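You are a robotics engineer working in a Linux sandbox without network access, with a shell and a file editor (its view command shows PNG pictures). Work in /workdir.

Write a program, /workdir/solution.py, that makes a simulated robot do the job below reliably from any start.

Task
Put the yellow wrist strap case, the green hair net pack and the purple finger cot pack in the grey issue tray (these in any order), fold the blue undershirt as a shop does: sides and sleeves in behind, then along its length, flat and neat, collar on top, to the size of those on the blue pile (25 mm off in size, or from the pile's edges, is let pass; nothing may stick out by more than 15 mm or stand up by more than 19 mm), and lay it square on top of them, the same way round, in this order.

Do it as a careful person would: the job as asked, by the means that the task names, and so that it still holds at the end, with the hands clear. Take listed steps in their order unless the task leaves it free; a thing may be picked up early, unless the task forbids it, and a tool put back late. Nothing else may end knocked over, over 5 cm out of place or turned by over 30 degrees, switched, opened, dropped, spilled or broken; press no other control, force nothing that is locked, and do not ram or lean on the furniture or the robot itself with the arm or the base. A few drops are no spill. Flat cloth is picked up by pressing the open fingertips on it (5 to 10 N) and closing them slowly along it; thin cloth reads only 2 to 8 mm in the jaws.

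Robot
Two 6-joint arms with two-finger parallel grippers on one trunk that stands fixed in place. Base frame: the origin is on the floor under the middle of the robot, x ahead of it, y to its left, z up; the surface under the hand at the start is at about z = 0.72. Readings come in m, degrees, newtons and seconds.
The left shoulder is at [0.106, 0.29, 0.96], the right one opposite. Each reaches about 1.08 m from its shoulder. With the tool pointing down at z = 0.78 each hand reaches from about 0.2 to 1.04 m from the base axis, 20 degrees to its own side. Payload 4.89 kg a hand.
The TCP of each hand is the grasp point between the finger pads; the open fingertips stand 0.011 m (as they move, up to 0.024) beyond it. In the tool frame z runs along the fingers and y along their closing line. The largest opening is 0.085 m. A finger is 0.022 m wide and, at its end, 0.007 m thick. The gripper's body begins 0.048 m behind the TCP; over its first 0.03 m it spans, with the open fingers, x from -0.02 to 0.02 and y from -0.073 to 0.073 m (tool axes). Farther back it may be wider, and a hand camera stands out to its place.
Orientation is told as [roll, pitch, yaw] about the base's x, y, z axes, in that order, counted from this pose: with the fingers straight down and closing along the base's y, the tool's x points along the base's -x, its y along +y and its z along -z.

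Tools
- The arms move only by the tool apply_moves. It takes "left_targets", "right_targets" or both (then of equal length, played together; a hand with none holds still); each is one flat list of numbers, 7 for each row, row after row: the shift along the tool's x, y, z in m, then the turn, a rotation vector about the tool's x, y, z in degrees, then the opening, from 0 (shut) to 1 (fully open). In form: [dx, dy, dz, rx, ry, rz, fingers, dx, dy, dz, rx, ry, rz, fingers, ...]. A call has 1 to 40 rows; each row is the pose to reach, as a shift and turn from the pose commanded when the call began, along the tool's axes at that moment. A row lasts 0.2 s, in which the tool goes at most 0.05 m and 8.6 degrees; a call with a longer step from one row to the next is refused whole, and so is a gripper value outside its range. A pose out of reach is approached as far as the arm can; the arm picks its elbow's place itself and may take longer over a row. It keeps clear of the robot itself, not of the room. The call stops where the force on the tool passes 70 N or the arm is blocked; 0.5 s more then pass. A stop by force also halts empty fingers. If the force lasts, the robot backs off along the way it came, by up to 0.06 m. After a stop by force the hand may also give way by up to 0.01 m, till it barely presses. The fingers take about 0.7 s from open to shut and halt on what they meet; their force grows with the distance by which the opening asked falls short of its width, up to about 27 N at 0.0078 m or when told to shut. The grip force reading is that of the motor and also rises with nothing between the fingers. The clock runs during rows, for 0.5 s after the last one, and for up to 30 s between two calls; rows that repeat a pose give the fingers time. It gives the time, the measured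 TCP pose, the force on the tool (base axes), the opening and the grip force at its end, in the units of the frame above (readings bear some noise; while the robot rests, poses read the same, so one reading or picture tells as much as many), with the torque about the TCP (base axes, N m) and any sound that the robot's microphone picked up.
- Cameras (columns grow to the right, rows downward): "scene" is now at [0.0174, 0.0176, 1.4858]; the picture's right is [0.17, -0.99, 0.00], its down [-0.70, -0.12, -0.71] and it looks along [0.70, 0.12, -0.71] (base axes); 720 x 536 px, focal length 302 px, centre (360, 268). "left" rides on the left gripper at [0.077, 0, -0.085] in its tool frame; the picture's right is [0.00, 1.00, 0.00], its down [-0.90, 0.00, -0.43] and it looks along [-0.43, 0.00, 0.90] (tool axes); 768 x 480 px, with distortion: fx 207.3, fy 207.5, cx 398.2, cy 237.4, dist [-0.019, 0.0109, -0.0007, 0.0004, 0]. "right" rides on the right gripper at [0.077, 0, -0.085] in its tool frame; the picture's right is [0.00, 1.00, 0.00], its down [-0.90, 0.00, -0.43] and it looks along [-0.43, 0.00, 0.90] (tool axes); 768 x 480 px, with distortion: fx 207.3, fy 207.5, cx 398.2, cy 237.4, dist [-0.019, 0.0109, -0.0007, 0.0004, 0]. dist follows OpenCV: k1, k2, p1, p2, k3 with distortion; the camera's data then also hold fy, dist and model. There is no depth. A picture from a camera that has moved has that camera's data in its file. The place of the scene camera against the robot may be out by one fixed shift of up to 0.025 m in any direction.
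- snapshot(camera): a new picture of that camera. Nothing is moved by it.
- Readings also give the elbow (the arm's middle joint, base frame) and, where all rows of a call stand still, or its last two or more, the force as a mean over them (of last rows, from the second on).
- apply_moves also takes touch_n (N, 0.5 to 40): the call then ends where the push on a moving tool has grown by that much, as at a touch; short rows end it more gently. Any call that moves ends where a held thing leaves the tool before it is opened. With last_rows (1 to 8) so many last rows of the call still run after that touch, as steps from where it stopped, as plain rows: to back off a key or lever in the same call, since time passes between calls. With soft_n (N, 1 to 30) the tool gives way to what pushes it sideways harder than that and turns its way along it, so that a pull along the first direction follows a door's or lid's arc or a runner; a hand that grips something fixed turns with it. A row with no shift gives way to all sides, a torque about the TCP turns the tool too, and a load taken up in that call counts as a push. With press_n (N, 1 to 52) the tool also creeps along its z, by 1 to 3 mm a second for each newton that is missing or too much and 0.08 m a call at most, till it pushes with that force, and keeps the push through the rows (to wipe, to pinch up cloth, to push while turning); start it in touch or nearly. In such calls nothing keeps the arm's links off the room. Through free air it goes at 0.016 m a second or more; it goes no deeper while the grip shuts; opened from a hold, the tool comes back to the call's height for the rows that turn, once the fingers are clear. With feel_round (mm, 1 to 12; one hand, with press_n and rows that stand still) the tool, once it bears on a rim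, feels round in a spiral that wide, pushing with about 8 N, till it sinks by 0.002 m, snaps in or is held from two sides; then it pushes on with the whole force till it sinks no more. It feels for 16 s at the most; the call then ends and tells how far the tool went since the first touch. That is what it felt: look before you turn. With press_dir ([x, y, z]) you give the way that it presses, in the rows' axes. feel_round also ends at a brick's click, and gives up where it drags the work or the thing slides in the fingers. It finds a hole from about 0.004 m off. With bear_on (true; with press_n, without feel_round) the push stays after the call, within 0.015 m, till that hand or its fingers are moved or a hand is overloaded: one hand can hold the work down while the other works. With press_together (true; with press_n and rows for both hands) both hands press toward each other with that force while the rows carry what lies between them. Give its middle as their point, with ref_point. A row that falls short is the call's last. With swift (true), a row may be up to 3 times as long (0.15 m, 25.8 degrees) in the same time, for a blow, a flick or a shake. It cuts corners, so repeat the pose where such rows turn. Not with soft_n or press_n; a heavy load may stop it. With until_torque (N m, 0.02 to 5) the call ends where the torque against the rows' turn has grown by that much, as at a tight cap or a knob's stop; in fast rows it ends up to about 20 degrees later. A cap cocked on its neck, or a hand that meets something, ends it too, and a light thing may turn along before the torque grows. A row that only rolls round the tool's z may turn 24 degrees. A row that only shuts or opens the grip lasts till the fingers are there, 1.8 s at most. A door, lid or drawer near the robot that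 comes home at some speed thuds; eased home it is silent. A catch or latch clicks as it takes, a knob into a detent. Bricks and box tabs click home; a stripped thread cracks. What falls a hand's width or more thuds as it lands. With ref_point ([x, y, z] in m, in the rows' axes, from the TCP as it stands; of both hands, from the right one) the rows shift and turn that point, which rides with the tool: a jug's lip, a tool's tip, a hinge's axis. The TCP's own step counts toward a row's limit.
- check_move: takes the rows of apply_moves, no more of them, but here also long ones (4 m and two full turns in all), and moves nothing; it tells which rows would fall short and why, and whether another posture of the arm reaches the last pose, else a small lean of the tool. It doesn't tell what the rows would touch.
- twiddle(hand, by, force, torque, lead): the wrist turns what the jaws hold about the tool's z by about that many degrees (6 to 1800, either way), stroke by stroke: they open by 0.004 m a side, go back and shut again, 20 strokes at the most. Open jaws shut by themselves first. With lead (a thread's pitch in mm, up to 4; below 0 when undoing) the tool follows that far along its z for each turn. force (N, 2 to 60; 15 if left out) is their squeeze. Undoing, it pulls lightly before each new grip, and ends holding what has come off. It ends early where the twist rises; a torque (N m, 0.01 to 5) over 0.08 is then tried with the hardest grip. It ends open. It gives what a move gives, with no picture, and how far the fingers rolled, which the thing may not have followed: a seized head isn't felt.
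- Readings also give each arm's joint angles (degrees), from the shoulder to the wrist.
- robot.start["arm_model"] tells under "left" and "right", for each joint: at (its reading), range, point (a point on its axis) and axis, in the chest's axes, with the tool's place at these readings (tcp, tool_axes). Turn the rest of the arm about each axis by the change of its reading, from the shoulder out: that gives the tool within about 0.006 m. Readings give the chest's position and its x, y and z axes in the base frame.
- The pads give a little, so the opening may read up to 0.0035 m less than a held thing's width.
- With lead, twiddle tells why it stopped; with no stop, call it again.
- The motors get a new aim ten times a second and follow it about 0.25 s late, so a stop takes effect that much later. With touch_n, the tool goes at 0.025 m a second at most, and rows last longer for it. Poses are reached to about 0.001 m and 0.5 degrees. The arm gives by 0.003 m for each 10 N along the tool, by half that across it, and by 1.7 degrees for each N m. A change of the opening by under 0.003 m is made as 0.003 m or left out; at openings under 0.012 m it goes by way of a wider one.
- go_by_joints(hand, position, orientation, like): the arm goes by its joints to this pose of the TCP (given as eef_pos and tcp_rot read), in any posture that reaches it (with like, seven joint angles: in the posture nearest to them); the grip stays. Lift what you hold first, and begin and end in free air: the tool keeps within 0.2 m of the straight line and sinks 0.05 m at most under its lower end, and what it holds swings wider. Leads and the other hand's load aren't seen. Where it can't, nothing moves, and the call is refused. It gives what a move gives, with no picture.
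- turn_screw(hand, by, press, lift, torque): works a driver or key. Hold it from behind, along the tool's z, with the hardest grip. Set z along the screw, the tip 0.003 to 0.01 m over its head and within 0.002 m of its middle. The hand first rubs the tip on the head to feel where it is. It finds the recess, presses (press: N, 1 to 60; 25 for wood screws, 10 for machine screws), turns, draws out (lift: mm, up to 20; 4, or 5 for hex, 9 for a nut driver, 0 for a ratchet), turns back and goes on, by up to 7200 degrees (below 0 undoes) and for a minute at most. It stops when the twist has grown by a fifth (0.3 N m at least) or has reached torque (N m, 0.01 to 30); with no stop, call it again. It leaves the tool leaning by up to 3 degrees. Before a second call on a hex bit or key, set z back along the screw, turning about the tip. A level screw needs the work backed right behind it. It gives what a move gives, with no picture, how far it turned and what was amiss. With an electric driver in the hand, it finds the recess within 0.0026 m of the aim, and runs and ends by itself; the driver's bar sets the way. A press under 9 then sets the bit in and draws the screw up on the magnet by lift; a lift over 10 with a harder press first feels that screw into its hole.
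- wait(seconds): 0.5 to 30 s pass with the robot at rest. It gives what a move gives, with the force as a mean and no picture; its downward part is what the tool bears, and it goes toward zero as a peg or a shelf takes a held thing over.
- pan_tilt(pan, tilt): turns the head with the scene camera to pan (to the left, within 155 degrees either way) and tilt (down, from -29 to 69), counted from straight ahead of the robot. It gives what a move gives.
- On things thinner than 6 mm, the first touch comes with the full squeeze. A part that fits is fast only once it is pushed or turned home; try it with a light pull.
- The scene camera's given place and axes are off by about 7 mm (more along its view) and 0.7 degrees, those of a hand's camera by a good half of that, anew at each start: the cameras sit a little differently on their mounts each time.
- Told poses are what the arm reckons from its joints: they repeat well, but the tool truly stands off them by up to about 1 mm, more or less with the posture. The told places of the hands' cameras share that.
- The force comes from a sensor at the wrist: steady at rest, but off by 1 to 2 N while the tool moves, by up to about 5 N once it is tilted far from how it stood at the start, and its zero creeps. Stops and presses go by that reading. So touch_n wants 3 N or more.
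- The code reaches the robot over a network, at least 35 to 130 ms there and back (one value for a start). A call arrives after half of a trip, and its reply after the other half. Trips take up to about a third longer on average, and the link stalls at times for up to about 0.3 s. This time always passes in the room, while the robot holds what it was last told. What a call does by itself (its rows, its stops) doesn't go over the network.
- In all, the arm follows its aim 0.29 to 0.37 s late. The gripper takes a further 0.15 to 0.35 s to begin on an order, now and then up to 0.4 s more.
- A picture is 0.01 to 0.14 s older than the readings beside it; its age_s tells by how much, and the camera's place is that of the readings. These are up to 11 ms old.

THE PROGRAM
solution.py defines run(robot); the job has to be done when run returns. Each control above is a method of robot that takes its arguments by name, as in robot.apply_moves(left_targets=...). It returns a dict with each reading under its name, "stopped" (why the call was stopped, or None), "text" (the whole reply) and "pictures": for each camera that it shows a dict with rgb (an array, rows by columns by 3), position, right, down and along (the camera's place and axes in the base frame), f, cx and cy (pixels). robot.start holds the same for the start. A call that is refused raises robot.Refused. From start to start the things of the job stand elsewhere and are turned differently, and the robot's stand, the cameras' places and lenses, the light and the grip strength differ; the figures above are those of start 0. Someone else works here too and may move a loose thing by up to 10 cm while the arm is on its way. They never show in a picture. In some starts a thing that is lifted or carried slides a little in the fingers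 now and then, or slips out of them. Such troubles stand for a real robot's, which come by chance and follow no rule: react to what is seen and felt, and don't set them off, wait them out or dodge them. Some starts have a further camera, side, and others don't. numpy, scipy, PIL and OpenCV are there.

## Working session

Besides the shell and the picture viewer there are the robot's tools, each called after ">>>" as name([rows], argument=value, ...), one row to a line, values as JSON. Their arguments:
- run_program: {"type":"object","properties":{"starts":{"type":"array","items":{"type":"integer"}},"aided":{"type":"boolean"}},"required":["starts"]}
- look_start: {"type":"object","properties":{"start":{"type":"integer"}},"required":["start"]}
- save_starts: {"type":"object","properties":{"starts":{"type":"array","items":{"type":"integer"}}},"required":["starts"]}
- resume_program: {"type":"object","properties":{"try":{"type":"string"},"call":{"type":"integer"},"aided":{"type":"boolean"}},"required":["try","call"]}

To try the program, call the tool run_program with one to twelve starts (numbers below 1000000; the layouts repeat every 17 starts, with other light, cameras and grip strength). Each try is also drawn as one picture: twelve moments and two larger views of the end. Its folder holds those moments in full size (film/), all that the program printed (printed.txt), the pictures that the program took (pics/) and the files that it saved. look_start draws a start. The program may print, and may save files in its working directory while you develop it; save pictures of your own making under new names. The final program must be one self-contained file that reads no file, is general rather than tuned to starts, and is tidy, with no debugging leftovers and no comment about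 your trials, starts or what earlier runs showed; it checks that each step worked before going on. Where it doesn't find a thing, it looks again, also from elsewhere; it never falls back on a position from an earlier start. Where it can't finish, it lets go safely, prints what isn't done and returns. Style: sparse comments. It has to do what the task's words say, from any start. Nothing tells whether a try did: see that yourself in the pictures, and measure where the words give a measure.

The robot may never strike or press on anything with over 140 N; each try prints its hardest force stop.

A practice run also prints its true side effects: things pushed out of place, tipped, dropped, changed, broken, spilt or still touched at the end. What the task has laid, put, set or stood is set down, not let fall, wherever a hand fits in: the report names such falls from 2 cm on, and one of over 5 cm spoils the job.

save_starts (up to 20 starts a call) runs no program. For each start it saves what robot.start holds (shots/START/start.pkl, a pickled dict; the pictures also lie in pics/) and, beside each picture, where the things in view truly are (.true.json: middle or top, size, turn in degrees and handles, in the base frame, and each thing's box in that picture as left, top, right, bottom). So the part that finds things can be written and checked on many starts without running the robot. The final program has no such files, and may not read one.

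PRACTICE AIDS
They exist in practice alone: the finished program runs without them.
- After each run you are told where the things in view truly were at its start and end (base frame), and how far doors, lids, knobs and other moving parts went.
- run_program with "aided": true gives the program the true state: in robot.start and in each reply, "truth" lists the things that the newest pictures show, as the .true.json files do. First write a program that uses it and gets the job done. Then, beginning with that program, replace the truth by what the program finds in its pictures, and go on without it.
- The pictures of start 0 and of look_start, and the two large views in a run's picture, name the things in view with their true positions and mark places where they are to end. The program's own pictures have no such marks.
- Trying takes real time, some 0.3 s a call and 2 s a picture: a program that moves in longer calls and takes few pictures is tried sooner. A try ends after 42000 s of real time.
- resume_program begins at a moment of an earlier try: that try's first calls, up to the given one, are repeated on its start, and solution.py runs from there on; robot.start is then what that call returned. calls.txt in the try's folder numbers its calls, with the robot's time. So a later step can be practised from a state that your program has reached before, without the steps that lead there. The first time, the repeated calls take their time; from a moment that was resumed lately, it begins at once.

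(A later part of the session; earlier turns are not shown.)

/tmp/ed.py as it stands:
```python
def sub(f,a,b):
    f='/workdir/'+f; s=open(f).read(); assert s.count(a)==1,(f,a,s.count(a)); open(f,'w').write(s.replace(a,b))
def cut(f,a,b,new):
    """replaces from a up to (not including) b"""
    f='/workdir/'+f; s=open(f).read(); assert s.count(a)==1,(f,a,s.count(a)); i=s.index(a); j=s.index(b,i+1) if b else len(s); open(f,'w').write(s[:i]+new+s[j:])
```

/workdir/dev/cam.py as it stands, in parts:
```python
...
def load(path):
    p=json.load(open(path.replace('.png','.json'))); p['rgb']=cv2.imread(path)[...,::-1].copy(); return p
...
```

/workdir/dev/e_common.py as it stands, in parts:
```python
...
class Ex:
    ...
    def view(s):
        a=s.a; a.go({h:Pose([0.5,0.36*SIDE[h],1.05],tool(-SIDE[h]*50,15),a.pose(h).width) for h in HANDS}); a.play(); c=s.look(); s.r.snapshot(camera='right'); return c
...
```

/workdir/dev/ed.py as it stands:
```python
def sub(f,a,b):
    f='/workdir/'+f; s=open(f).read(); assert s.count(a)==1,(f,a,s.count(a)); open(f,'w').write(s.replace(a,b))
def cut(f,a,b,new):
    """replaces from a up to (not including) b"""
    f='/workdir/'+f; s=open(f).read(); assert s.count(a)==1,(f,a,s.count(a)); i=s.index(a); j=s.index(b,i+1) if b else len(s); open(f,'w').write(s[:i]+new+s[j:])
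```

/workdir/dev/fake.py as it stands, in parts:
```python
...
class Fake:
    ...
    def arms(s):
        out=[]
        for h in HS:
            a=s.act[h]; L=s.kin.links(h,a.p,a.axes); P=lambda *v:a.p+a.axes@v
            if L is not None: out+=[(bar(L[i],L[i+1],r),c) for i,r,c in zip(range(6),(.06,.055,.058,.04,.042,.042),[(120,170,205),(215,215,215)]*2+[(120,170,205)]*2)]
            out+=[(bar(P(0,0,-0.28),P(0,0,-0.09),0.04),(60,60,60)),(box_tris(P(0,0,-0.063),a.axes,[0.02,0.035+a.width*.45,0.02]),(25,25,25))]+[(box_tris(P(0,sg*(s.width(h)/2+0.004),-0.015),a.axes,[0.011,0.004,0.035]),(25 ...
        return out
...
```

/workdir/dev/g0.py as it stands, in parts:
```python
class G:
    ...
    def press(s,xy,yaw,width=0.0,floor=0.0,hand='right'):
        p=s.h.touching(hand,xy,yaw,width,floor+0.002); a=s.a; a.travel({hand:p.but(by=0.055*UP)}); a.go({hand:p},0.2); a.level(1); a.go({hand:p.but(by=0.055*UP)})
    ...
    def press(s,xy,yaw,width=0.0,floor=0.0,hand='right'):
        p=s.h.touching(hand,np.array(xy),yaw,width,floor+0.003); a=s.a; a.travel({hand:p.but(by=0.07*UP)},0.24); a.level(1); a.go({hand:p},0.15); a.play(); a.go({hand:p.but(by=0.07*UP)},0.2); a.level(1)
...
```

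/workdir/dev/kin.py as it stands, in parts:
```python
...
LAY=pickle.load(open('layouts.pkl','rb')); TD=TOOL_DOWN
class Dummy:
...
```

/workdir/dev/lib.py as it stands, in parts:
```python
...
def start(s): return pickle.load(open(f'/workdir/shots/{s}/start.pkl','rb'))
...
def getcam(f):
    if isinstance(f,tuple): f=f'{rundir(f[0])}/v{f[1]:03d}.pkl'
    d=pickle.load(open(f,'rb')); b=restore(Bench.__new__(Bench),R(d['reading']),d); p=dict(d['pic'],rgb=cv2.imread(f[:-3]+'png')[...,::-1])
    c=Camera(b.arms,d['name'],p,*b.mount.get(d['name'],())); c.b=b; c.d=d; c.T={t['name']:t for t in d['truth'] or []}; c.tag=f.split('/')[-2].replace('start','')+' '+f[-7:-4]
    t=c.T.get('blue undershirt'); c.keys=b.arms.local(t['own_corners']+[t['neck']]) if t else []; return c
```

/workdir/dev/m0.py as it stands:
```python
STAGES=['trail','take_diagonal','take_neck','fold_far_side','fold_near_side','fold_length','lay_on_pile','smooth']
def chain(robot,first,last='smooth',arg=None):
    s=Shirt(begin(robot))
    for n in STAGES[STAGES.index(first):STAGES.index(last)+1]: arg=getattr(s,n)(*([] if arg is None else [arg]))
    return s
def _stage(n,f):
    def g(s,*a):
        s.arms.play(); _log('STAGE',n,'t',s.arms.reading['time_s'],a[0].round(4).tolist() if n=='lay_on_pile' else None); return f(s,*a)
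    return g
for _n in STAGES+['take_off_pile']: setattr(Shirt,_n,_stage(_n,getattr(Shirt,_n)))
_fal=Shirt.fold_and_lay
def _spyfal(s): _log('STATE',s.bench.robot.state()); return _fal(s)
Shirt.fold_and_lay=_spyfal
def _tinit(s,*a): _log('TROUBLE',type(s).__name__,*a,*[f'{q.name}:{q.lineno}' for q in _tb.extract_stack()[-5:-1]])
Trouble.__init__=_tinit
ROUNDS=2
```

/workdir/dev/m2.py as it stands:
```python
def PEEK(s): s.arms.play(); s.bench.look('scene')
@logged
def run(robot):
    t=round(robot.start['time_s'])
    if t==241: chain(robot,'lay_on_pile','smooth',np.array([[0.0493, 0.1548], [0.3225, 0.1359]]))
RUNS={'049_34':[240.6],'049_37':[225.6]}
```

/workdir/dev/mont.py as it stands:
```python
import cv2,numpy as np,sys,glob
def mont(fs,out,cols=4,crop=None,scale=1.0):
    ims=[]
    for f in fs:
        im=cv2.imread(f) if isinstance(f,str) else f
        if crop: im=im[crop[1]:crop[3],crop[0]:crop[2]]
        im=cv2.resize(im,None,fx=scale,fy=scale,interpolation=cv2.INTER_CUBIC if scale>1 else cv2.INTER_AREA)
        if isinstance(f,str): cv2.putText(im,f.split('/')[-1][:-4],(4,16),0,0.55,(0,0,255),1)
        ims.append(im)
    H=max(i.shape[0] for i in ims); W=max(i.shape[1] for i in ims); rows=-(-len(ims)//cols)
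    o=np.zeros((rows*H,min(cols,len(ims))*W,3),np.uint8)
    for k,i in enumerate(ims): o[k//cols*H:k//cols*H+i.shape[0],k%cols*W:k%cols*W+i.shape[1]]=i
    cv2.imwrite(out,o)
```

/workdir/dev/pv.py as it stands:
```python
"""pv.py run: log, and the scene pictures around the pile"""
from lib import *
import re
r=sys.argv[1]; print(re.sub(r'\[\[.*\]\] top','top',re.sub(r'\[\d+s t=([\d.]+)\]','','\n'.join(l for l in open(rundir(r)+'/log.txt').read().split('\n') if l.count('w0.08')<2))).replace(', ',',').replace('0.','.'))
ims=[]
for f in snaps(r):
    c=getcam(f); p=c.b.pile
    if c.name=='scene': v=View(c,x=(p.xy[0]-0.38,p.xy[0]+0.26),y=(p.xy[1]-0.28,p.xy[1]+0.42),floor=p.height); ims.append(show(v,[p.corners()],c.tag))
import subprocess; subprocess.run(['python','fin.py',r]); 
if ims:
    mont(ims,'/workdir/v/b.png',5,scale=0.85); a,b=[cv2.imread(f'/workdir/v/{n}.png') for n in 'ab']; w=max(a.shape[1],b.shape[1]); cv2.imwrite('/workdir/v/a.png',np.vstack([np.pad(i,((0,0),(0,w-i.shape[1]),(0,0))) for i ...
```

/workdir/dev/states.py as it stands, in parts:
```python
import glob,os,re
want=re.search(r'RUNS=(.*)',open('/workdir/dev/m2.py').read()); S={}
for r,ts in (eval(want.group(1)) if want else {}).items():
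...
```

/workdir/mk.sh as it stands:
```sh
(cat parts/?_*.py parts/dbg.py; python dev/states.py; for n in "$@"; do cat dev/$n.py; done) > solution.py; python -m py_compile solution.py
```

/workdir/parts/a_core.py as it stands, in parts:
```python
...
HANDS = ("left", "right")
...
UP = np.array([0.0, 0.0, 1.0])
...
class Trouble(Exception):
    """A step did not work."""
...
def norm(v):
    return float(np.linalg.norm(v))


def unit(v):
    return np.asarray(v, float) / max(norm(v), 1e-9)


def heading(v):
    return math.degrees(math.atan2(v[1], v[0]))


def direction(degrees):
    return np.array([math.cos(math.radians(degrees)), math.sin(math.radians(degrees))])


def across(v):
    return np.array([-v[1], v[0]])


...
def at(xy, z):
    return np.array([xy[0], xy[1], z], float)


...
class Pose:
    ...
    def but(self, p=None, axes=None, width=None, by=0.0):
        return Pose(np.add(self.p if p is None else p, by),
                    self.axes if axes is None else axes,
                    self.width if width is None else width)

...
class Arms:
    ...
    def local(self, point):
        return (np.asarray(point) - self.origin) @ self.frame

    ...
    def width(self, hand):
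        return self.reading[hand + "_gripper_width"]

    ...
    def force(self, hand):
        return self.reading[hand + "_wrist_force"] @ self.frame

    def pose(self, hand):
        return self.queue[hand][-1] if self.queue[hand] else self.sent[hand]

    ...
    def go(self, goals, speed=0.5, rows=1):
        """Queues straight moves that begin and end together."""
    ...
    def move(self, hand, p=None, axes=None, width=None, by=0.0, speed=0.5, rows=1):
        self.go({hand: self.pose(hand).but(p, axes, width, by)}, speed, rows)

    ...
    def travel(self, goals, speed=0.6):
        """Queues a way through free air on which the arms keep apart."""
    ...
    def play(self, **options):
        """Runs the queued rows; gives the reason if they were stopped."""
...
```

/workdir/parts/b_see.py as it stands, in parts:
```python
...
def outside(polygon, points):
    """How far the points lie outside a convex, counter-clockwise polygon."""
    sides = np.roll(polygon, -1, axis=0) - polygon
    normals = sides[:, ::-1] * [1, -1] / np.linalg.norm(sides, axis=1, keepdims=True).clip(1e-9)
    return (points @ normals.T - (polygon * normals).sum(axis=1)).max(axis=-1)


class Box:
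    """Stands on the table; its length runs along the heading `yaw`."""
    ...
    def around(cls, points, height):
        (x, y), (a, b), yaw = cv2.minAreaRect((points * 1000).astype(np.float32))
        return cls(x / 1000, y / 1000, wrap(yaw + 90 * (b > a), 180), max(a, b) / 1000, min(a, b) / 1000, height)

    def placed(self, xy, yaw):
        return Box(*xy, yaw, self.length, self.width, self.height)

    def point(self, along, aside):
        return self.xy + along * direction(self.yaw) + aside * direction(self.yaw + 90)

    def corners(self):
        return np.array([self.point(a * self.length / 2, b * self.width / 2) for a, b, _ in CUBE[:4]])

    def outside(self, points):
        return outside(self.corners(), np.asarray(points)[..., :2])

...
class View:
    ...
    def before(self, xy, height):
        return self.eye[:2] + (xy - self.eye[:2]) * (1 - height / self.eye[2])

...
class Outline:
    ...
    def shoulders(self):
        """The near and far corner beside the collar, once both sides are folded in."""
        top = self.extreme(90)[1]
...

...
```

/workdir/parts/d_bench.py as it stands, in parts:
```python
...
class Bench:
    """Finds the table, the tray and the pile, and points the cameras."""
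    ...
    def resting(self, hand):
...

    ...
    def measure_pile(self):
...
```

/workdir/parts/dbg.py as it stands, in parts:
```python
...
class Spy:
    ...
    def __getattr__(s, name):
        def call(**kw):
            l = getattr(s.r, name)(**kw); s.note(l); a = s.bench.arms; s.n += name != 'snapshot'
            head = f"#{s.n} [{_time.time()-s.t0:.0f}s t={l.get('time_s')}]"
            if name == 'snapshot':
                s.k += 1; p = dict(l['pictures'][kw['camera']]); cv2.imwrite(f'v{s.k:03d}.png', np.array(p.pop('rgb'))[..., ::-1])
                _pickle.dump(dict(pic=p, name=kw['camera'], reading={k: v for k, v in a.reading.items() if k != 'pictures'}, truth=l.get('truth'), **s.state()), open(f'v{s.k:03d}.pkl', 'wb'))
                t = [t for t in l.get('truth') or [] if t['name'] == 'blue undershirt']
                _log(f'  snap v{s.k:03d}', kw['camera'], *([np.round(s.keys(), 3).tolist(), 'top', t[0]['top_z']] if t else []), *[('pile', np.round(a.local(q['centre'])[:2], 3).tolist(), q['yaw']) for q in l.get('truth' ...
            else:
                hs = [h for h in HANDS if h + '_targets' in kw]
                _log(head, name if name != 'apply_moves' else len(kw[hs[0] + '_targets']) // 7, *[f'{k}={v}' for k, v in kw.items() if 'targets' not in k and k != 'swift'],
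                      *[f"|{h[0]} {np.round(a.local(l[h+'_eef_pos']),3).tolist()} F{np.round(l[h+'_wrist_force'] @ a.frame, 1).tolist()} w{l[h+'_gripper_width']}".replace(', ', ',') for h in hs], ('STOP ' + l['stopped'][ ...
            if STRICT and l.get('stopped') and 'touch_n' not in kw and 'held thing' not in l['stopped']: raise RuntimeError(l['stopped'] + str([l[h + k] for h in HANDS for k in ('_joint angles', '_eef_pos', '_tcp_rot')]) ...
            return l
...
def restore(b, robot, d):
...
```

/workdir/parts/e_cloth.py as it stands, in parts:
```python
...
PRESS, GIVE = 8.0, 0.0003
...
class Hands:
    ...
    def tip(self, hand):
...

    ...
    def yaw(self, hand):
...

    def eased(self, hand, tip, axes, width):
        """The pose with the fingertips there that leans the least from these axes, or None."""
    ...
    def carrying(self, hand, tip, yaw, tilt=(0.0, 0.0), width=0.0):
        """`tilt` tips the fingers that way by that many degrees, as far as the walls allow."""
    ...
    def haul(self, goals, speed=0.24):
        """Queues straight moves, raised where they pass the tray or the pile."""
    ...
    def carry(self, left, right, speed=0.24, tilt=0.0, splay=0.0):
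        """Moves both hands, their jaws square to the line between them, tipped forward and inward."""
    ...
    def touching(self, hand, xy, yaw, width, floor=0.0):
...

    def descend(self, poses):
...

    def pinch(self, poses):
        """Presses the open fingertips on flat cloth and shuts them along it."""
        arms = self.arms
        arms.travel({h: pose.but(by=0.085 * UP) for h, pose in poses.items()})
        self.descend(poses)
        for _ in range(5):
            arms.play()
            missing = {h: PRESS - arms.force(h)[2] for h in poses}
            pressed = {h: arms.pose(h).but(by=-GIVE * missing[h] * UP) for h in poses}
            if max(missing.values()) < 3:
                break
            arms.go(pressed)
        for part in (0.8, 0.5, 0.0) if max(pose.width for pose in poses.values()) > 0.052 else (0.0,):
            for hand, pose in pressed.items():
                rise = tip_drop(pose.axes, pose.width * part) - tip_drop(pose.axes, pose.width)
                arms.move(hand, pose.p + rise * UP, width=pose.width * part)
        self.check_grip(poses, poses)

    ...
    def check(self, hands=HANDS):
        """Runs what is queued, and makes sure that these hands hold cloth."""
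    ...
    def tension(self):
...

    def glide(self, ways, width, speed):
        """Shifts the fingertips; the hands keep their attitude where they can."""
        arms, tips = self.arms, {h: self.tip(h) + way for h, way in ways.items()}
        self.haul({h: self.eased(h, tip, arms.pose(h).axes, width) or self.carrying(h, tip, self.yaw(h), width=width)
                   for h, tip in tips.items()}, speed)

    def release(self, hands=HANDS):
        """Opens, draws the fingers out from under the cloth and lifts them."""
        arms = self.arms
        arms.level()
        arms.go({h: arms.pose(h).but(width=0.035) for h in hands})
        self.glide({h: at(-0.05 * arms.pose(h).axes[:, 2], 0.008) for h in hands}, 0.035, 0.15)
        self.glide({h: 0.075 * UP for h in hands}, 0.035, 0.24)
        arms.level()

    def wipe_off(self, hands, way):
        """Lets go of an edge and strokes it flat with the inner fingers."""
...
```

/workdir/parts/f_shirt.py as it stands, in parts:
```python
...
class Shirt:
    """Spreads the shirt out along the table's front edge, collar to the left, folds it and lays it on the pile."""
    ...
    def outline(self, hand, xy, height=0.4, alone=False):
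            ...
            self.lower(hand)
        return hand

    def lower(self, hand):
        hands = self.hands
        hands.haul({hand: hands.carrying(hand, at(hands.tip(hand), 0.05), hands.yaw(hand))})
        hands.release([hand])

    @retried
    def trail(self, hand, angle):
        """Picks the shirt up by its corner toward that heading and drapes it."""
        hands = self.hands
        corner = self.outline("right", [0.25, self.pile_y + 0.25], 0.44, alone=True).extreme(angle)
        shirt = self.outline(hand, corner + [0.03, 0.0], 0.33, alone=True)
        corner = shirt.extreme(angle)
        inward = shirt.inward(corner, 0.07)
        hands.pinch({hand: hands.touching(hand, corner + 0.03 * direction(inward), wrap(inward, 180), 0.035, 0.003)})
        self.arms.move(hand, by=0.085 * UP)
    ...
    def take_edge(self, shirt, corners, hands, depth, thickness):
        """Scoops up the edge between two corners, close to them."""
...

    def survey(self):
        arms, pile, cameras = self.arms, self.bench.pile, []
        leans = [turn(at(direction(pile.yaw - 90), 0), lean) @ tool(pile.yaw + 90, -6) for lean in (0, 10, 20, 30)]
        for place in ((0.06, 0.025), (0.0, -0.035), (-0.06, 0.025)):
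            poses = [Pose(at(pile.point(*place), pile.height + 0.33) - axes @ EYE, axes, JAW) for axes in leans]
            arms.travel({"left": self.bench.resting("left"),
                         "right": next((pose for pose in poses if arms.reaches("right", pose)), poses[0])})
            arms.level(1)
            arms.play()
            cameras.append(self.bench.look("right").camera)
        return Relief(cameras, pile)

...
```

```bash
cd /workdir/dev && python pv.py 056_34 | cut -c1-200
```

```text
056_34 9 out near,right / far,left [[-25.0, 7.0], [-14.0, -12.0]] 1.6s
056_34 12 out near,right / far,left [[-25.0, 8.0], [-15.0, -10.0]] 1.4s
STAGE lay_on_pile t 24.6 [[.0493,.1548],[.3225,.1359]]
  snap v001 right top .766 ('pile',[.336,-.503],-108.0)
  snap v002 left top .766 ('pile',[.336,-.503],-108.0)
#3  19 |l [.301,.12,.029] F[-.6,.5,4.4] w.011 |r [.069,.149,.097] F[-.2,1.3,-.7] w.0616 
#4  17 |l [.3,.105,.038] F[-.7,-.6,5.8] w.0106 |r [.071,.133,.029] F[2.5,2.3,5.7] w.0095 
#5  25 |l [.057,-.176,.399] F[-.1,-3.1,-1.1] w.0103 |r [-.006,-.377,.399] F[.4,4.0,-.1] w.0087 
#6  11 |l [.313,-.26,.102] F[.8,-3.0,-.8] w.0099 |r [.274,-.465,.11] F[-1.3,1.3,.3] w.0084 
#7  7 |l [.289,-.23,.184] F[1.1,-1.3,-1.5] w.0353 |r [.271,-.478,.1] F[-1.8,1.3,1.6] w.0084 
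  snap v003 scene top .833 ('pile',[.336,-.503],-108.0)
#8  4 |l [.05,-.159,.259] F[.8,-.3,.1] w.0851 |r [.271,-.478,.101] F[-1.3,.4,1.1] w.0084 
  snap v004 left top .834 ('pile',[.336,-.503],-108.0)
#9  14 |l [.198,-.212,.03] F[.1,.8,6.0] w.008 |r [.271,-.478,.099] F[-1.0,.4,1.8] w.0084 
#10  8 |l [.11,-.202,.083] F[2.2,-3.6,-1.5] w.0061 |r [.298,-.51,.099] F[-3.6,3.4,.6] w.0084 
  snap v005 scene top .832 ('pile',[.336,-.503],-108.0)
#11  6 |l [.222,-.336,.088] F[2.0,-2.8,-.8] w.0061 |r [.395,-.64,.102] F[-2.6,5.3,2.9] w.0084 
  snap v006 scene top .832 ('pile',[.4,-.578],-107.0)
#12  14 |l [.202,-.304,.173] F[.6,-1.5,-1.4] w.0353 |r [.397,-.661,.178] F[1.6,3.0,-.9] w.0353 
STAGE smooth t 286.5 None
  snap v007 right top .816 ('pile',[.4,-.578],-107.0)
  snap v008 right top .816 ('pile',[.4,-.578],-107.0)
  snap v009 right top .816 ('pile',[.4,-.578],-107.0)
SURVEY 9
  snap v010 right top .811 ('pile',[.4,-.578],-107.0)
  snap v011 right top .811 ('pile',[.4,-.578],-107.0)
  snap v012 right top .811 ('pile',[.4,-.578],-107.0)
SURVEY 12
TROUBLE Trouble the folded shirt does not match the pile's edges run:1757 chain:1740 g:1744 smooth:1570
FAIL run:1715 run:1757 chain:1740 g:1744 smooth:1570 <run_path>.Trouble: the folded shirt does not match the pile's edges
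```

View /workdir/v/a.png

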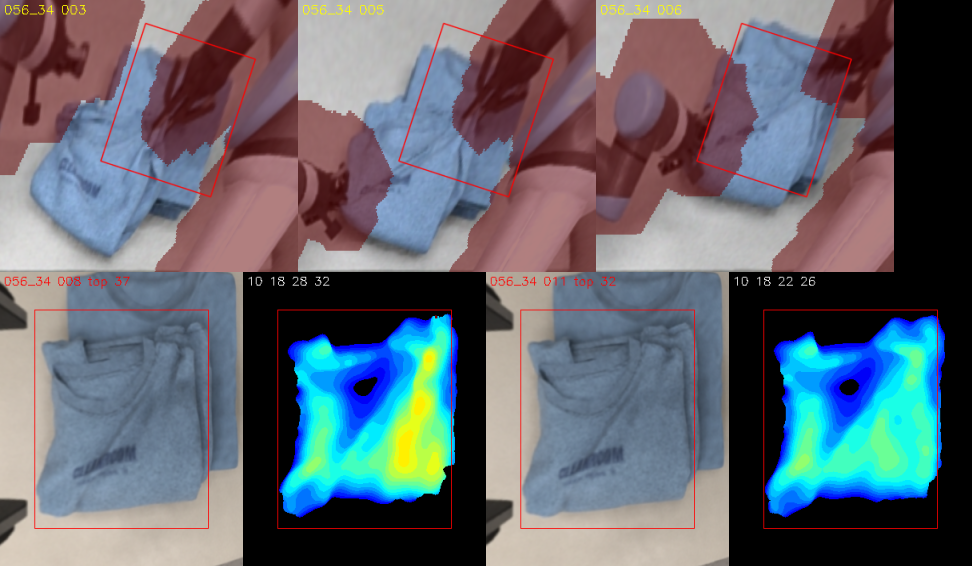

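```bash
cd /workdir/dev && python -c "
from lib import *
for s in (0,1,3,4,12,13,14):
    import json
    T=[t for c in ('scene','right') for t in json.load(open(f'/workdir/shots/{s}/pics/000_{c}.true.json'))['things'] if t['name'].startswith('folded')]
    print(s,[(t['centre'],t['yaw']) for t in T[:3]], T[:1])
for k in (3,5,6):
    c=getcam(('056_34',k)); print([(c.b.arms.local(t['centre']).round(3).tolist(),t['yaw']) for t in c.d['truth'] if t['name'].startswith('folded')])
print(json.load(open('/workdir/shots/4/pics/000_scene.true.json')))
"
```

```text
0 [] []
1 [] []
3 [] []
4 [] []
12 [] []
13 [] []
14 [] []
[([0.336, -0.503, 0.049], -108.0), ([0.349, -0.505, 0.029], -107.0), ([0.344, -0.495, 0.009], -109.0)]
[([0.336, -0.503, 0.049], -108.0), ([0.349, -0.505, 0.029], -107.0), ([0.344, -0.495, 0.009], -109.0)]
[([0.4, -0.578, 0.049], -107.0), ([0.413, -0.58, 0.029], -106.0), ([0.408, -0.57, 0.009], -108.0)]
{'time_s': 0.0, 'things': [{'name': 'yellow wrist strap case', 'centre': [0.678, 0.432, 0.733], 'size': [0.08, 0.048, 0.026], 'yaw': -84.0, 'tilt': 0, 'foot_top_z': [0.72, 0.746], 'box': [275, 251, 306, 269]}, {'name': 'tray', 'top': [0.888, 0.401, 0.724], 'size': [0.134, 0.204], 'yaw': -123.0}, {'name': 'green hair net pack', 'centre': [0.568, 0.374, 0.735], 'size': [0.084, 0.044, 0.03], 'yaw': -91.0, 'tilt': 0, 'foot_top_z': [0.72, 0.75], 'box': [276, 279, 312, 305]}, {'name': 'purple finger cot pack', 'centre': [0.488, 0.367, 0.735], 'size': [0.076, 0.034, 0.03], 'yaw': 80.0, 'tilt': 0, 'foot_top_z': [0.72, 0.75], 'box': [268, 303, 302, 329]}, {'name': 'blue undershirt', 'centre': [0.69, -0.026, 0.759], 'corners': [[0.756, -0.136, 0.766], [0.832, -0.001, 0.723], [0.568, 0.083, 0.732], [0.567, -0.098, 0.725]], 'top_z': 0.832, 'own_corners': [[0.561, 0.005, 0.722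], [0.642, -0.012, 0.722], [0.684, -0.096, 0.721], [0.598, 0.086, 0.721]], 'lies_open': 0.14, 'neck': [0.811, -0.023, 0.722], 'box': [395, 241, 494, 332]}]}
```

```bash
cd /workdir && rm -rf parts_bak_056 && cp -r parts parts_bak_056 && cd dev && cat > /tmp/e.py <<'EOF'
from ed import *
cut('parts/f_shirt.py','''    @retried
    def lay_on_pile''','''    def survey(self):''','''    def slide_pile(self, xy, cover=0.0):
        """Slides the pile with the fingertips on its top, or on cloth of that thickness on it."""
        arms, pile = self.arms, self.bench.pile
        self.hands.press({"right": self.hands.touching("right", pile.xy, pile.yaw, 0.07, pile.height + cover)})
        arms.move("right", by=at(xy - pile.xy, 0), speed=0.15)
        arms.play(press_n=10, press_dir=(-UP @ arms.pose("right").axes).tolist())
        pile.xy = xy
        arms.move("right", by=0.06 * UP, speed=0.2)

    def bring_pile_near(self, shoulders):
        """Slides the pile as little as it takes for the left hand to reach its far corner."""
        pile = self.bench.pile
        along = across(unit(shoulders[1] - shoulders[0]))
        packet = Box(*(shoulders.mean(axis=0) - 0.15 * along), heading(along), pile.length, pile.width, 0.0)
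        for way in sorted(itertools.product(np.arange(0, 0.12 - pile.xy[0], -0.01), np.arange(0, 0.25, 0.01)), key=norm):
            place = pile.placed(pile.xy + way, pile.yaw)
            if (min(place.outside(packet.corners()).min(), packet.outside(place.corners()).min()) > 0.02
                    and self.hands.carrying("left", at(place.point(0.17, 0.085), 0.09), pile.yaw + 90)):
                break
        else:
            raise Trouble("the left hand does not reach the pile")
        if norm(way):
            self.slide_pile(place.xy)
        self.bench.measure_pile()
        self.arms.obstacles[1] = self.bench.pile

    @retried
    def lay_on_pile(self, shoulders):
        """Turns the packet over by its shoulders and lays it on the pile."""
        self.bring_pile_near(shoulders)
        hands, pile = self.hands, self.bench.pile
        shirt = self.outline("left", shoulders.mean(axis=0) - [-0.04, 0.14], alone=True)
        packet = Box.around(shirt.view.before(shirt.points, 0.012), 0.03)
        along = across(unit(shoulders[1] - shoulders[0]))
        missing = HANDS
        for depth in (0.036, 0.048, 0.06):
            self.take_edge(shirt, dict(zip(HANDS, shoulders[::-1])), missing, depth, 0.014)
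            missing = [h for h in HANDS if self.arms.width(h) < 0.006]
            if not missing:
                break
            hands.release(missing)
        else:
            raise Trouble("hem and shoulders do not come up together")
        grips = np.array([hands.tip(h)[:2] for h in HANDS])
        goals = np.array([pile.point(v @ along + 0.008, -v @ across(along)) for v in grips - packet.xy])
        radius = (grips.mean(axis=0) - packet.xy) @ along + packet.length / 2
        span, turned = hands.span(), heading(goals[0] - goals[1])

        def hang(xy, z, line, tilt=0.0):
            hands.carry(at(xy + direction(line) * span / 2, z), at(xy - direction(line) * span / 2, z), 0.24, tilt, 8)

        line = heading(grips[0] - grips[1])
        for cos, sin in map(direction, (10, 25, 60, 90)):
            hang(grips.mean(axis=0) - radius * (1 - cos) * along, 0.01 + radius * sin, line)
        span -= 0.006
        foot = goals.mean(axis=0) - (radius + 0.03) * direction(pile.yaw)
        hang(grips.mean(axis=0) - radius * along, radius + 0.1, line + 20)
        hang(foot, radius + 0.1, turned)
        hands.check()
        span -= np.clip((hands.tension() - 1) * 0.002, -0.002, 0.02)
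        for cos, sin in map(direction, (85, 60, 35)):
            hang(foot + radius * cos * direction(pile.yaw), 0.03 + radius * sin, turned)
        hang(goals.mean(axis=0), pile.height + 0.026, turned, -20)
        hands.check()
        PEEK(self)
        hands.wipe_off(HANDS, at(0.04 * direction(pile.yaw), -0.004))
        self.on_pile = True

''')
cut('parts/e_cloth.py','''    def pinch(self, poses):''','''        for part in (0.8, 0.5''','''    def press(self, poses):
        """Sets the open fingertips down; gives the poses in which they press hard enough."""
        arms = self.arms
        arms.travel({h: pose.but(by=0.085 * UP) for h, pose in poses.items()})
        self.descend(poses)
        for _ in range(5):
            arms.play()
            missing = {h: PRESS - arms.force(h)[2] for h in poses}
            pressed = {h: arms.pose(h).but(by=-GIVE * missing[h] * UP) for h in poses}
            if max(missing.values()) < 3:
                break
            arms.go(pressed)
        return pressed

    def pinch(self, poses):
        """Presses the open fingertips on flat cloth and shuts them along it."""
        arms, pressed = self.arms, self.press(poses)
''')
EOF
python /tmp/e.py; cat > near.py <<'EOF'
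from kin import *
for s in range(17):
    d=LAY[s]; b=restore(Bench.__new__(Bench),Dummy(start(s)),d); a=b.arms; b.measure_pile=lambda:None; S=Shirt(b); p0=b.pile.xy.copy(); a.travel({h:b.resting(h) for h in HANDS}); a.play()
    y=max(b.left_end-0.45,S.pile_y+0.36); t=time.time()
    try: S.bring_pile_near(np.array([[0.04,y],[0.31,y]])); print(s,p0.round(2),round(b.pile.yaw),'way',(b.pile.xy-p0).round(2),'%.1fs'%(time.time()-t))
    except Trouble as e: print(s,p0.round(2),e)
EOF
python near.py
```

```text
0 [ 0.32 -0.51] the left hand does not reach the pile
1 [ 0.36 -0.51] -2 way [-0.17  0.14] 0.9s
2 [ 0.28 -0.4 ] -13 way [-0.15  0.07] 0.3s
3 [ 0.31 -0.56] 0 way [-0.14  0.15] 1.7s
4 [ 0.3 -0.5] -3 way [-0.1  0.1] 1.1s
5 [ 0.29 -0.38] -5 way [-0.05  0.02] 0.1s
6 [ 0.37 -0.41] 2 way [-0.1   0.05] 0.4s
7 [ 0.23 -0.46] 0 way [-0.06  0.06] 0.2s
8 [ 0.33 -0.45] -18 way [-0.14  0.1 ] 1.1s
9 [ 0.3  -0.46] -17 way [-0.18  0.08] 0.4s
10 [ 0.27 -0.56] 7 way [-0.08  0.09] 1.1s
11 [ 0.28 -0.44] 17 way [-0.01  0.02] 0.1s
12 [ 0.29 -0.57] 18 way [-0.1  0.1] 1.0s
13 [ 0.31 -0.57] the left hand does not reach the pile
14 [ 0.29 -0.57] the left hand does not reach the pile
15 [ 0.25 -0.39] 12 way [0. 0.] 0.0s
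16 [ 0.35 -0.36] -16 way [-0.1   0.06] 0.3s
```

```bash
cd /workdir/dev && cat > /tmp/e.py <<'EOF'
from ed import *
sub('parts/f_shirt.py',"shoulders.mean(axis=0) - 0.15 * along","shoulders.mean(axis=0) - 0.135 * along")
sub('parts/f_shirt.py',"0.12 - pile.xy[0]","0.1 - pile.xy[0]")
sub('parts/f_shirt.py',"place.corners()).min()) > 0.02","place.corners()).min()) > 0.015")
cut('dev/m2.py',"    if t==241:","RUNS=","""    if t==241:
        s=chain(robot,'lay_on_pile','lay_on_pile',np.array([[0.0493, 0.1548], [0.3225, 0.1359]])); s.survey(); s.slide_pile(np.array([0.336,-0.503]),0.012); s.survey()
""")
EOF
python /tmp/e.py; python near.py | head -2; python kin.py '[0,1,12]' fold_length; cd ..; sh mk.sh m0 m2
```

```text
0 [ 0.32 -0.51] the left hand does not reach the pile
1 [ 0.36 -0.51] -2 way [-0.17  0.14] 1.1s
0 mid 0.08 t 21.8 cpu 3 ('lay_on_pile', ['attempt', 'lay_on_pile:230', 'bring_pile_near'], 'the left hand does not reach the pile', '')
1 mid 0.04 t 46.6 cpu 2
12 mid 0.02 t 46.6 cpu 2
```

```bash
cd /workdir/dev && cat > /tmp/t.py <<'EOF'
import sys; sys.path.insert(0,'/workdir/dev')
from kin import *
d=LAY[0]; b=restore(Bench.__new__(Bench),Dummy(start(0)),d); S=Shirt(b); pile=b.pile; print(b.left_end,b.arms.base)
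for x in (0.1,0.12,0.15,0.2):
  for pt in ((0.17,0.085),(0.14,0.09)):
    for dy in np.arange(0,0.4,0.01):
        place=pile.placed([x,pile.xy[1]+dy],pile.yaw); q=S.hands.carrying("left", at(place.point(*pt), 0.09), pile.yaw + 90)
        if q: print(x,pt,dy,place.corners()[0].round(3),q.axes[:,2].round(2),norm(q.p[:2]-b.arms.base['left'][:2])); break
EOF
python /tmp/t.py
```

```text
0.575 {'left': array([-0.49263715,  0.41945867,  0.2401    ]), 'right': array([-0.49996744, -0.42050935,  0.2401    ])}
0.1 (0.17, 0.085) 0.16 [-0.015 -0.165] [ 0.67 -0.5  -0.54] 1.0599190596808528
0.1 (0.14, 0.09) 0.12 [-0.015 -0.205] [ 0.63 -0.5  -0.59] 1.0594569808808574
0.12 (0.17, 0.085) 0.18 [ 0.005 -0.145] [ 0.71 -0.5  -0.5 ] 1.0602982584734515
0.12 (0.14, 0.09) 0.14 [ 0.005 -0.185] [ 0.67 -0.5  -0.54] 1.0588204269354786
0.15 (0.17, 0.085) 0.22 [ 0.035 -0.105] [ 0.68 -0.43 -0.59] 1.0581955512162144
0.15 (0.14, 0.09) 0.17 [ 0.035 -0.155] [ 0.69 -0.48 -0.54] 1.0603135420108096
0.2 (0.17, 0.085) 0.28 [ 0.085 -0.045] [ 0.74 -0.4  -0.54] 1.0607123585382534
0.2 (0.14, 0.09) 0.23 [ 0.085 -0.095] [ 0.72 -0.43 -0.54] 1.0603401083724033
```

```bash
cd /workdir/dev && cat > /tmp/e.py <<'EOF'
from ed import *
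cut('parts/f_shirt.py','''    def bring_pile_near(self''','''        shirt = self.outline("left", shoulders.mean''','''    def near_place(self):
        """Where the pile is within the left hand's reach, yet leaves room for the folded shirt."""
        pile = self.bench.pile
        room = self.bench.left_end - 0.8 - self.pile_y
        ways = itertools.product(np.arange(0, 0.105 - pile.xy[0], -0.01), np.arange(0, 0.2, 0.01))
        for way in sorted(ways, key=lambda way: norm(way) + 5 * max(way[1], room)):
            if self.hands.carrying("left", at(pile.point(0.17, 0.085) + way, 0.09), pile.yaw + 90):
                return pile.placed(pile.xy + way, pile.yaw)
        raise Trouble("the left hand does not reach the pile")

    @retried
    def lay_on_pile(self, shoulders):
        """Turns the packet over by its shoulders and lays it on the pile."""
        self.slide_pile(self.near_place().xy)
        self.bench.measure_pile()
        self.arms.obstacles[1] = self.bench.pile
        hands, pile = self.hands, self.bench.pile
''')
sub('dev/near.py',"S.bring_pile_near(np.array([[0.04,y],[0.31,y]]));","S.slide_pile(S.near_place().xy);")
sub('dev/near.py',"'%.1fs'%","'gap %.2f'%(y-0.31-b.pile.corners()[:,1].max()),'%.1fs'%")
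sub('parts/dbg.py',"""*[('pile', np.round(a.local(q['centre'])[:2], 3).tolist(), q['yaw']) for q in l.get('truth') or [] if q['name'].startswith('folded') and q['centre'][2] > 0.76])""","""*['P%.3f,%.3f,%d' % (*a.local(q['centre'])[:2], q['yaw']) for q in l.get('truth') or [] if q['name'].startswith('folded')])""")
EOF
python /tmp/e.py; python near.py; python kin.py '[0,1,2,8,9,16]' fold_length; cd ..; sh mk.sh m0 m2
```

```text
0 [ 0.32 -0.51] -19 way [-0.21  0.18] gap -0.04 2.1s
1 [ 0.36 -0.51] -2 way [-0.17  0.14] gap 0.05 0.9s
2 [ 0.28 -0.4 ] -13 way [-0.17  0.05] gap 0.04 0.4s
3 [ 0.31 -0.56] 0 way [-0.14  0.15] gap 0.09 1.8s
4 [ 0.3 -0.5] -3 way [-0.1  0.1] gap 0.12 1.1s
5 [ 0.29 -0.38] -5 way [-0.05  0.02] gap 0.07 0.1s
6 [ 0.37 -0.41] 2 way [-0.1   0.05] gap 0.08 0.3s
7 [ 0.23 -0.46] 0 way [-0.06  0.06] gap 0.08 0.2s
8 [ 0.33 -0.45] -18 way [-0.15  0.09] gap 0.04 1.1s
9 [ 0.3  -0.46] -17 way [-0.19  0.07] gap 0.03 0.5s
10 [ 0.27 -0.56] 7 way [-0.08  0.09] gap 0.18 1.0s
11 [ 0.28 -0.44] 17 way [-0.01  0.02] gap 0.11 0.0s
12 [ 0.29 -0.57] 18 way [-0.1  0.1] gap 0.11 0.6s
13 [ 0.31 -0.57] the left hand does not reach the pile
14 [ 0.29 -0.57] the left hand does not reach the pile
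15 [ 0.25 -0.39] 12 way [0. 0.] gap 0.14 0.0s
16 [ 0.35 -0.36] -16 way [-0.11  0.04] gap 0.05 0.2s
0 mid 0.08 t 47.4 cpu 3
1 mid 0.04 t 46.6 cpu 2
2 mid 0.18 t 47.0 cpu 1
8 mid 0.14 t 46.6 cpu 2
9 mid 0.13 t 47.0 cpu 2
16 mid 0.23 t 46.6 cpu 1
```

```bash
cd /workdir/dev && cat > /tmp/e.py <<'EOF'
from ed import *
sub('parts/f_shirt.py',"pile.point(0.17, 0.085) + way","pile.point(0.155, 0.085) + way")
cut('parts/e_cloth.py','''    def glide(self''','''    def release(self''','''    def glide(self, ways, width, speed):
        """Shifts the fingertips as far as they reach; the hands keep their attitude where they can."""
        def goal(hand, way):
            for tip in np.linspace(self.tip(hand) + way, self.tip(hand), 5):
                pose = (self.eased(hand, tip, self.arms.pose(hand).axes, width)
                        or self.carrying(hand, tip, self.yaw(hand), width=width))
                if pose:
                    return pose
            return None

        self.haul({h: goal(h, way) for h, way in ways.items()}, speed)

''')
EOF
python /tmp/e.py; python near.py | head -1; python kin.py '[0,1,8]' fold_length; cd ..; sh mk.sh m0 m2
```

```text
0 [ 0.32 -0.51] -19 way [-0.21  0.16] gap -0.02 1.9s
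0 mid 0.08 t 47.2 cpu 3
1 mid 0.04 t 46.6 cpu 2
8 mid 0.14 t 46.6 cpu 2
```

>>> resume_program(try="049_start34", call=142, aided=true)

```text
start 34: the program ran to its end; ended at 295 s after 28 calls; force stops 0; side effects: shirt pile was pushed out of place; picture: runs/057_start34/film.png
truly, at the start (base frame, m): yellow wrist strap case middle [0.855, 0.353, 0.733], turned -100.0 degrees; tray top [1.048, 0.251, 0.724], turned -70.0 degrees; green hair net pack middle [0.752, 0.376, 0.735], turned -115.0 degrees; purple finger cot pack middle [0.655, 0.399, 0.735], turned -97.0 degrees; blue undershirt middle [0.743, -0.088, 0.759], its own corners (two of the hem, then the upper outer ends) [[0.633, -0.015, 0.722], [0.703, -0.058, 0.722], [0.714, -0.151, 0.721], [0.696, 0.049, 0.721]], the middle of its top edge [0.858, -0.127, 0.722], 14% lying open
truly, at the end (base frame, m): yellow wrist strap case middle [1.113, 0.425, 0.737], turned -177.0 degrees; tray top [1.163, 0.422, 0.724], turned -90.0 degrees; green hair net pack middle [1.207, 0.445, 0.739], turned 180.0 degrees; purple finger cot pack middle [1.209, 0.384, 0.739], turned 176.0 degrees; blue undershirt middle [0.803, -0.438, 0.779], its own corners (two of the hem, then the upper outer ends) [[0.881, -0.438, 0.722], [0.859, -0.531, 0.721], [0.762, -0.457, 0.784], [0.798, -0.472, 0.801]], the middle of its top edge [0.906, -0.455, 0.722], 22% lying open; folded blue undershirt middle [0.672, -0.366, 0.769], turned -108.0 degrees; folded blue undershirt middle [0.685, -0.368, 0.749], turned -107.0 degrees; folded blue undershirt middle [0.681, -0.358, 0.729], turned -109.0 degrees
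wall 01:01:28
```

```bash
cd /workdir/dev && python pv.py 057_34 | cut -c1-200
```

```text
057_34 6 out near,right / far,left [[-16.0, -1.0], [-15.0, 8.0]] 1.4s
057_34 9 out near,right / far,left [[59.0, -42.0], [-176.0, 49.0]] 1.2s
STAGE lay_on_pile t 24.6 [[.0493,.1548],[.3225,.1359]]
#1  10 |l [.073,.175,.122] F[.3,-.3,-1.9] w.0353 |r [.329,-.503,.075] F[.1,-.2,.2] w.0703 
#2  1 |r [.329,-.503,.073] F[-.5,-.1,2.2] w.0703 
#3  1 |r [.329,-.502,.073] F[-.4,-.4,3.8] w.0703 
#4  1 |r [.328,-.503,.072] F[-1.0,.1,5.5] w.0707 
#5  9 press_n=10 press_dir=[-9.62390234262188e-18,-1.9043139373846577e-17,.9999999999999998] |r [.111,-.364,.071] F[5.2,-3.6,1.9] w.0726 
  snap v001 right top .766 P.119,-.366,-108 P.132,-.368,-107 P.128,-.358,-109
  snap v002 left top .766 P.119,-.366,-108 P.132,-.368,-107 P.128,-.358,-109
#8  19 |l [.3,.119,.029] F[-.1,.5,4.5] w.0106 |r [.065,.151,.092] F[1.2,1.3,.2] w.0604 
#9  17 |l [.299,.104,.038] F[-.6,-.5,4.5] w.0103 |r [.067,.137,.027] F[2.2,4.0,1.6] w.0087 
#10  27 |l [-.039,-.199,.398] F[.1,-1.7,-1.1] w.0099 |r [-.106,-.399,.393] F[-.3,2.3,.3] w.0065 
#11  11 |l [.242,-.29,.105] F[-1.1,-1.4,2.2] w.0099 |r [.193,-.494,.101] F[-2.0,.5,1.0] w.0065 
  snap v003 scene top .839 P.119,-.366,-108 P.132,-.368,-107 P.128,-.358,-109
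  snap v004 right top .843 P.119,-.366,-108 P.132,-.368,-107 P.128,-.358,-109
  snap v005 right top .843 P.119,-.366,-108 P.132,-.368,-107 P.128,-.358,-109
  snap v006 right top .843 P.119,-.366,-108 P.132,-.368,-107 P.128,-.358,-109
SURVEY 6
#15  9 |l [.05,.33,.33] F[.2,-.5,.7] w.0851 |r [.107,-.363,.083] F[-.6,.5,7.6] w.0707 
#16  9 press_n=10 press_dir=[7.337237158585276e-17,-8.854562107691743e-17,.9999999999999992] |r [.333,-.501,.076] F[-.4,1.2,.1] w.0699 
  snap v007 right top .82 P.119,-.366,-108 P.132,-.368,-107
  snap v008 right top .82 P.119,-.366,-108 P.132,-.368,-107 P.128,-.358,-109
  snap v009 right top .82 P.119,-.366,-108 P.132,-.368,-107 P.128,-.358,-109
SURVEY 9
```

View /workdir/v/a.png

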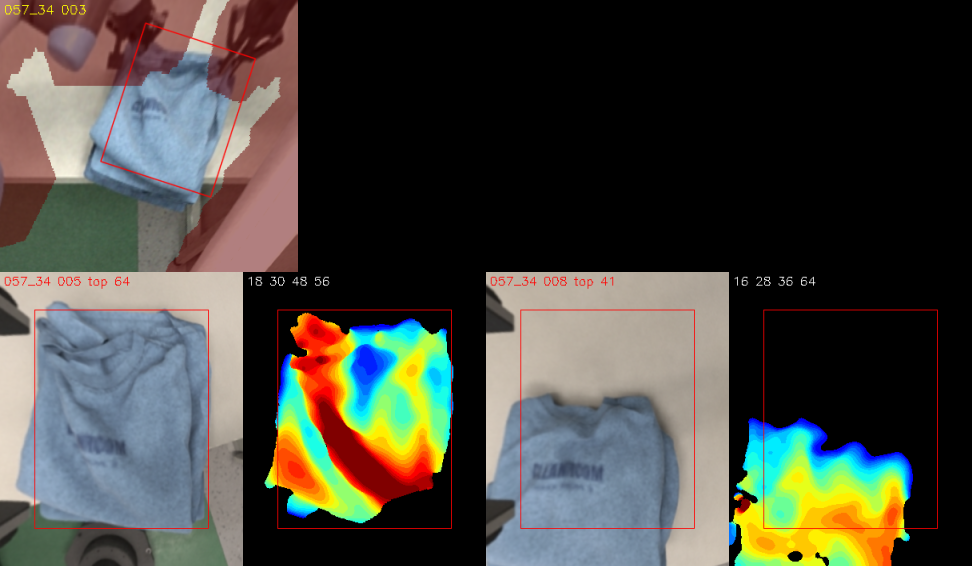

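```bash
cd /workdir/dev && cat fin.py; for r in ../runs/0[345]*; do echo $(basename $r) $(grep -c SURVEY $r/log.txt); done | grep -v ' 0$' | tr '\n' ';'; python fin.py 049_34 049_37 049_39 048_29 045_17 2>&1 | tail -20
```

```text
"""fin.py run[,run] [last]: reliefs"""
from lib import *
import re
ims=[]
for r in sys.argv[1].split(','):
  K=re.findall(r'SURVEY (\d+)',open(rundir(r)+'/log.txt').read())
  for k in ([K[0],K[-1]][:len(K)] if sys.argv[2:] else K):
    cams=[getcam((r,int(k)-i)) for i in (2,1,0)]; c=cams[1]; p=c.b.pile; t0=time.time()
    try: R_=Relief(cams,p)
    except Trouble as e: print(r,k,e); continue
    Z=R_.height; xy=p.point(R_.cells[...,:1],R_.cells[...,1:]); a=np.uint8(cv2.remap(c.rgb,c.project(np.insert(xy,2,p.height+0.012,axis=2)),None,1).clip(0,255))[::-1,::-1,::-1].copy()
    im=cv2.applyColorMap(np.uint8((Z/0.05).clip(0,1)*255),cv2.COLORMAP_JET); im[~R_.cloth]=0; im=im[::-1,::-1].copy(); q=np.percentile(Z[~grown(~R_.cloth,4)],[10,50,90,100])*1000
    for i in (a,im): cv2.rectangle(i,*[tuple(int(v/R_.STEP) for v in (0.19+s*p.width/2,0.23+s*p.length/2)) for s in (-1,1)],(0,0,255),1)
    t=c.T.get('blue undershirt'); cv2.putText(a,c.tag+(' top %d'%((t['top_z']-0.779)*1000+.5) if t else ''),(4,16),0,0.5,(0,0,255),1); cv2.putText(im,'%d %d %d %d'%tuple(q.round()),(4,16),0,0.5,(255,255,255),1); ims+=[a,im]
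    print(r,k,'out near,right / far,left',((R_.bounds()*SPAN[:,None]-[p.length/2,p.width/2])*1000).round().tolist(),'%.1fs'%(time.time()-t0))
mont(ims,'/workdir/v/a.png',6 if len(ims)%8 else 8,scale=0.8 if len(ims)%8 else 0.7)
047_start29 3;048_start29 4;049_start34 2;049_start37 3;049_start39 3;054_start34 1;055_start34 1;056_start34 2;057_start34 2;049_34 52 out near,right / far,left [[-7.0, 7.0], [-3.0, 7.0]] 1.4s
049_34 55 out near,right / far,left [[-6.0, 7.0], [-2.0, 7.0]] 1.2s
```

```bash
cd /workdir/dev && python fin.py 047_29,048_29,049_34,049_37,049_39,055_34 last
```

```text
047_29 5 out near,right / far,left [[-18.0, 19.0], [5.0, 17.0]] 1.3s
047_29 11 out near,right / far,left [[-15.0, 17.0], [5.0, 19.0]] 1.2s
048_29 5 out near,right / far,left [[-6.0, 12.0], [-10.0, -8.0]] 1.3s
048_29 14 out near,right / far,left [[-6.0, 13.0], [-8.0, -6.0]] 1.3s
049_34 52 out near,right / far,left [[-7.0, 7.0], [-3.0, 7.0]] 1.3s
049_34 55 out near,right / far,left [[-6.0, 7.0], [-2.0, 7.0]] 1.3s
049_37 56 out near,right / far,left [[-7.0, 10.0], [-16.0, 16.0]] 1.3s
049_37 62 out near,right / far,left [[-6.0, 9.0], [-14.0, 20.0]] 1.3s
049_39 46 out near,right / far,left [[-7.0, 4.0], [-20.0, -2.0]] 1.5s
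049_39 52 out near,right / far,left [[-0.0, 6.0], [-13.0, -1.0]] 1.4s
055_34 9 out near,right / far,left [[-4.0, 3.0], [-12.0, 4.0]] 1.3s
```

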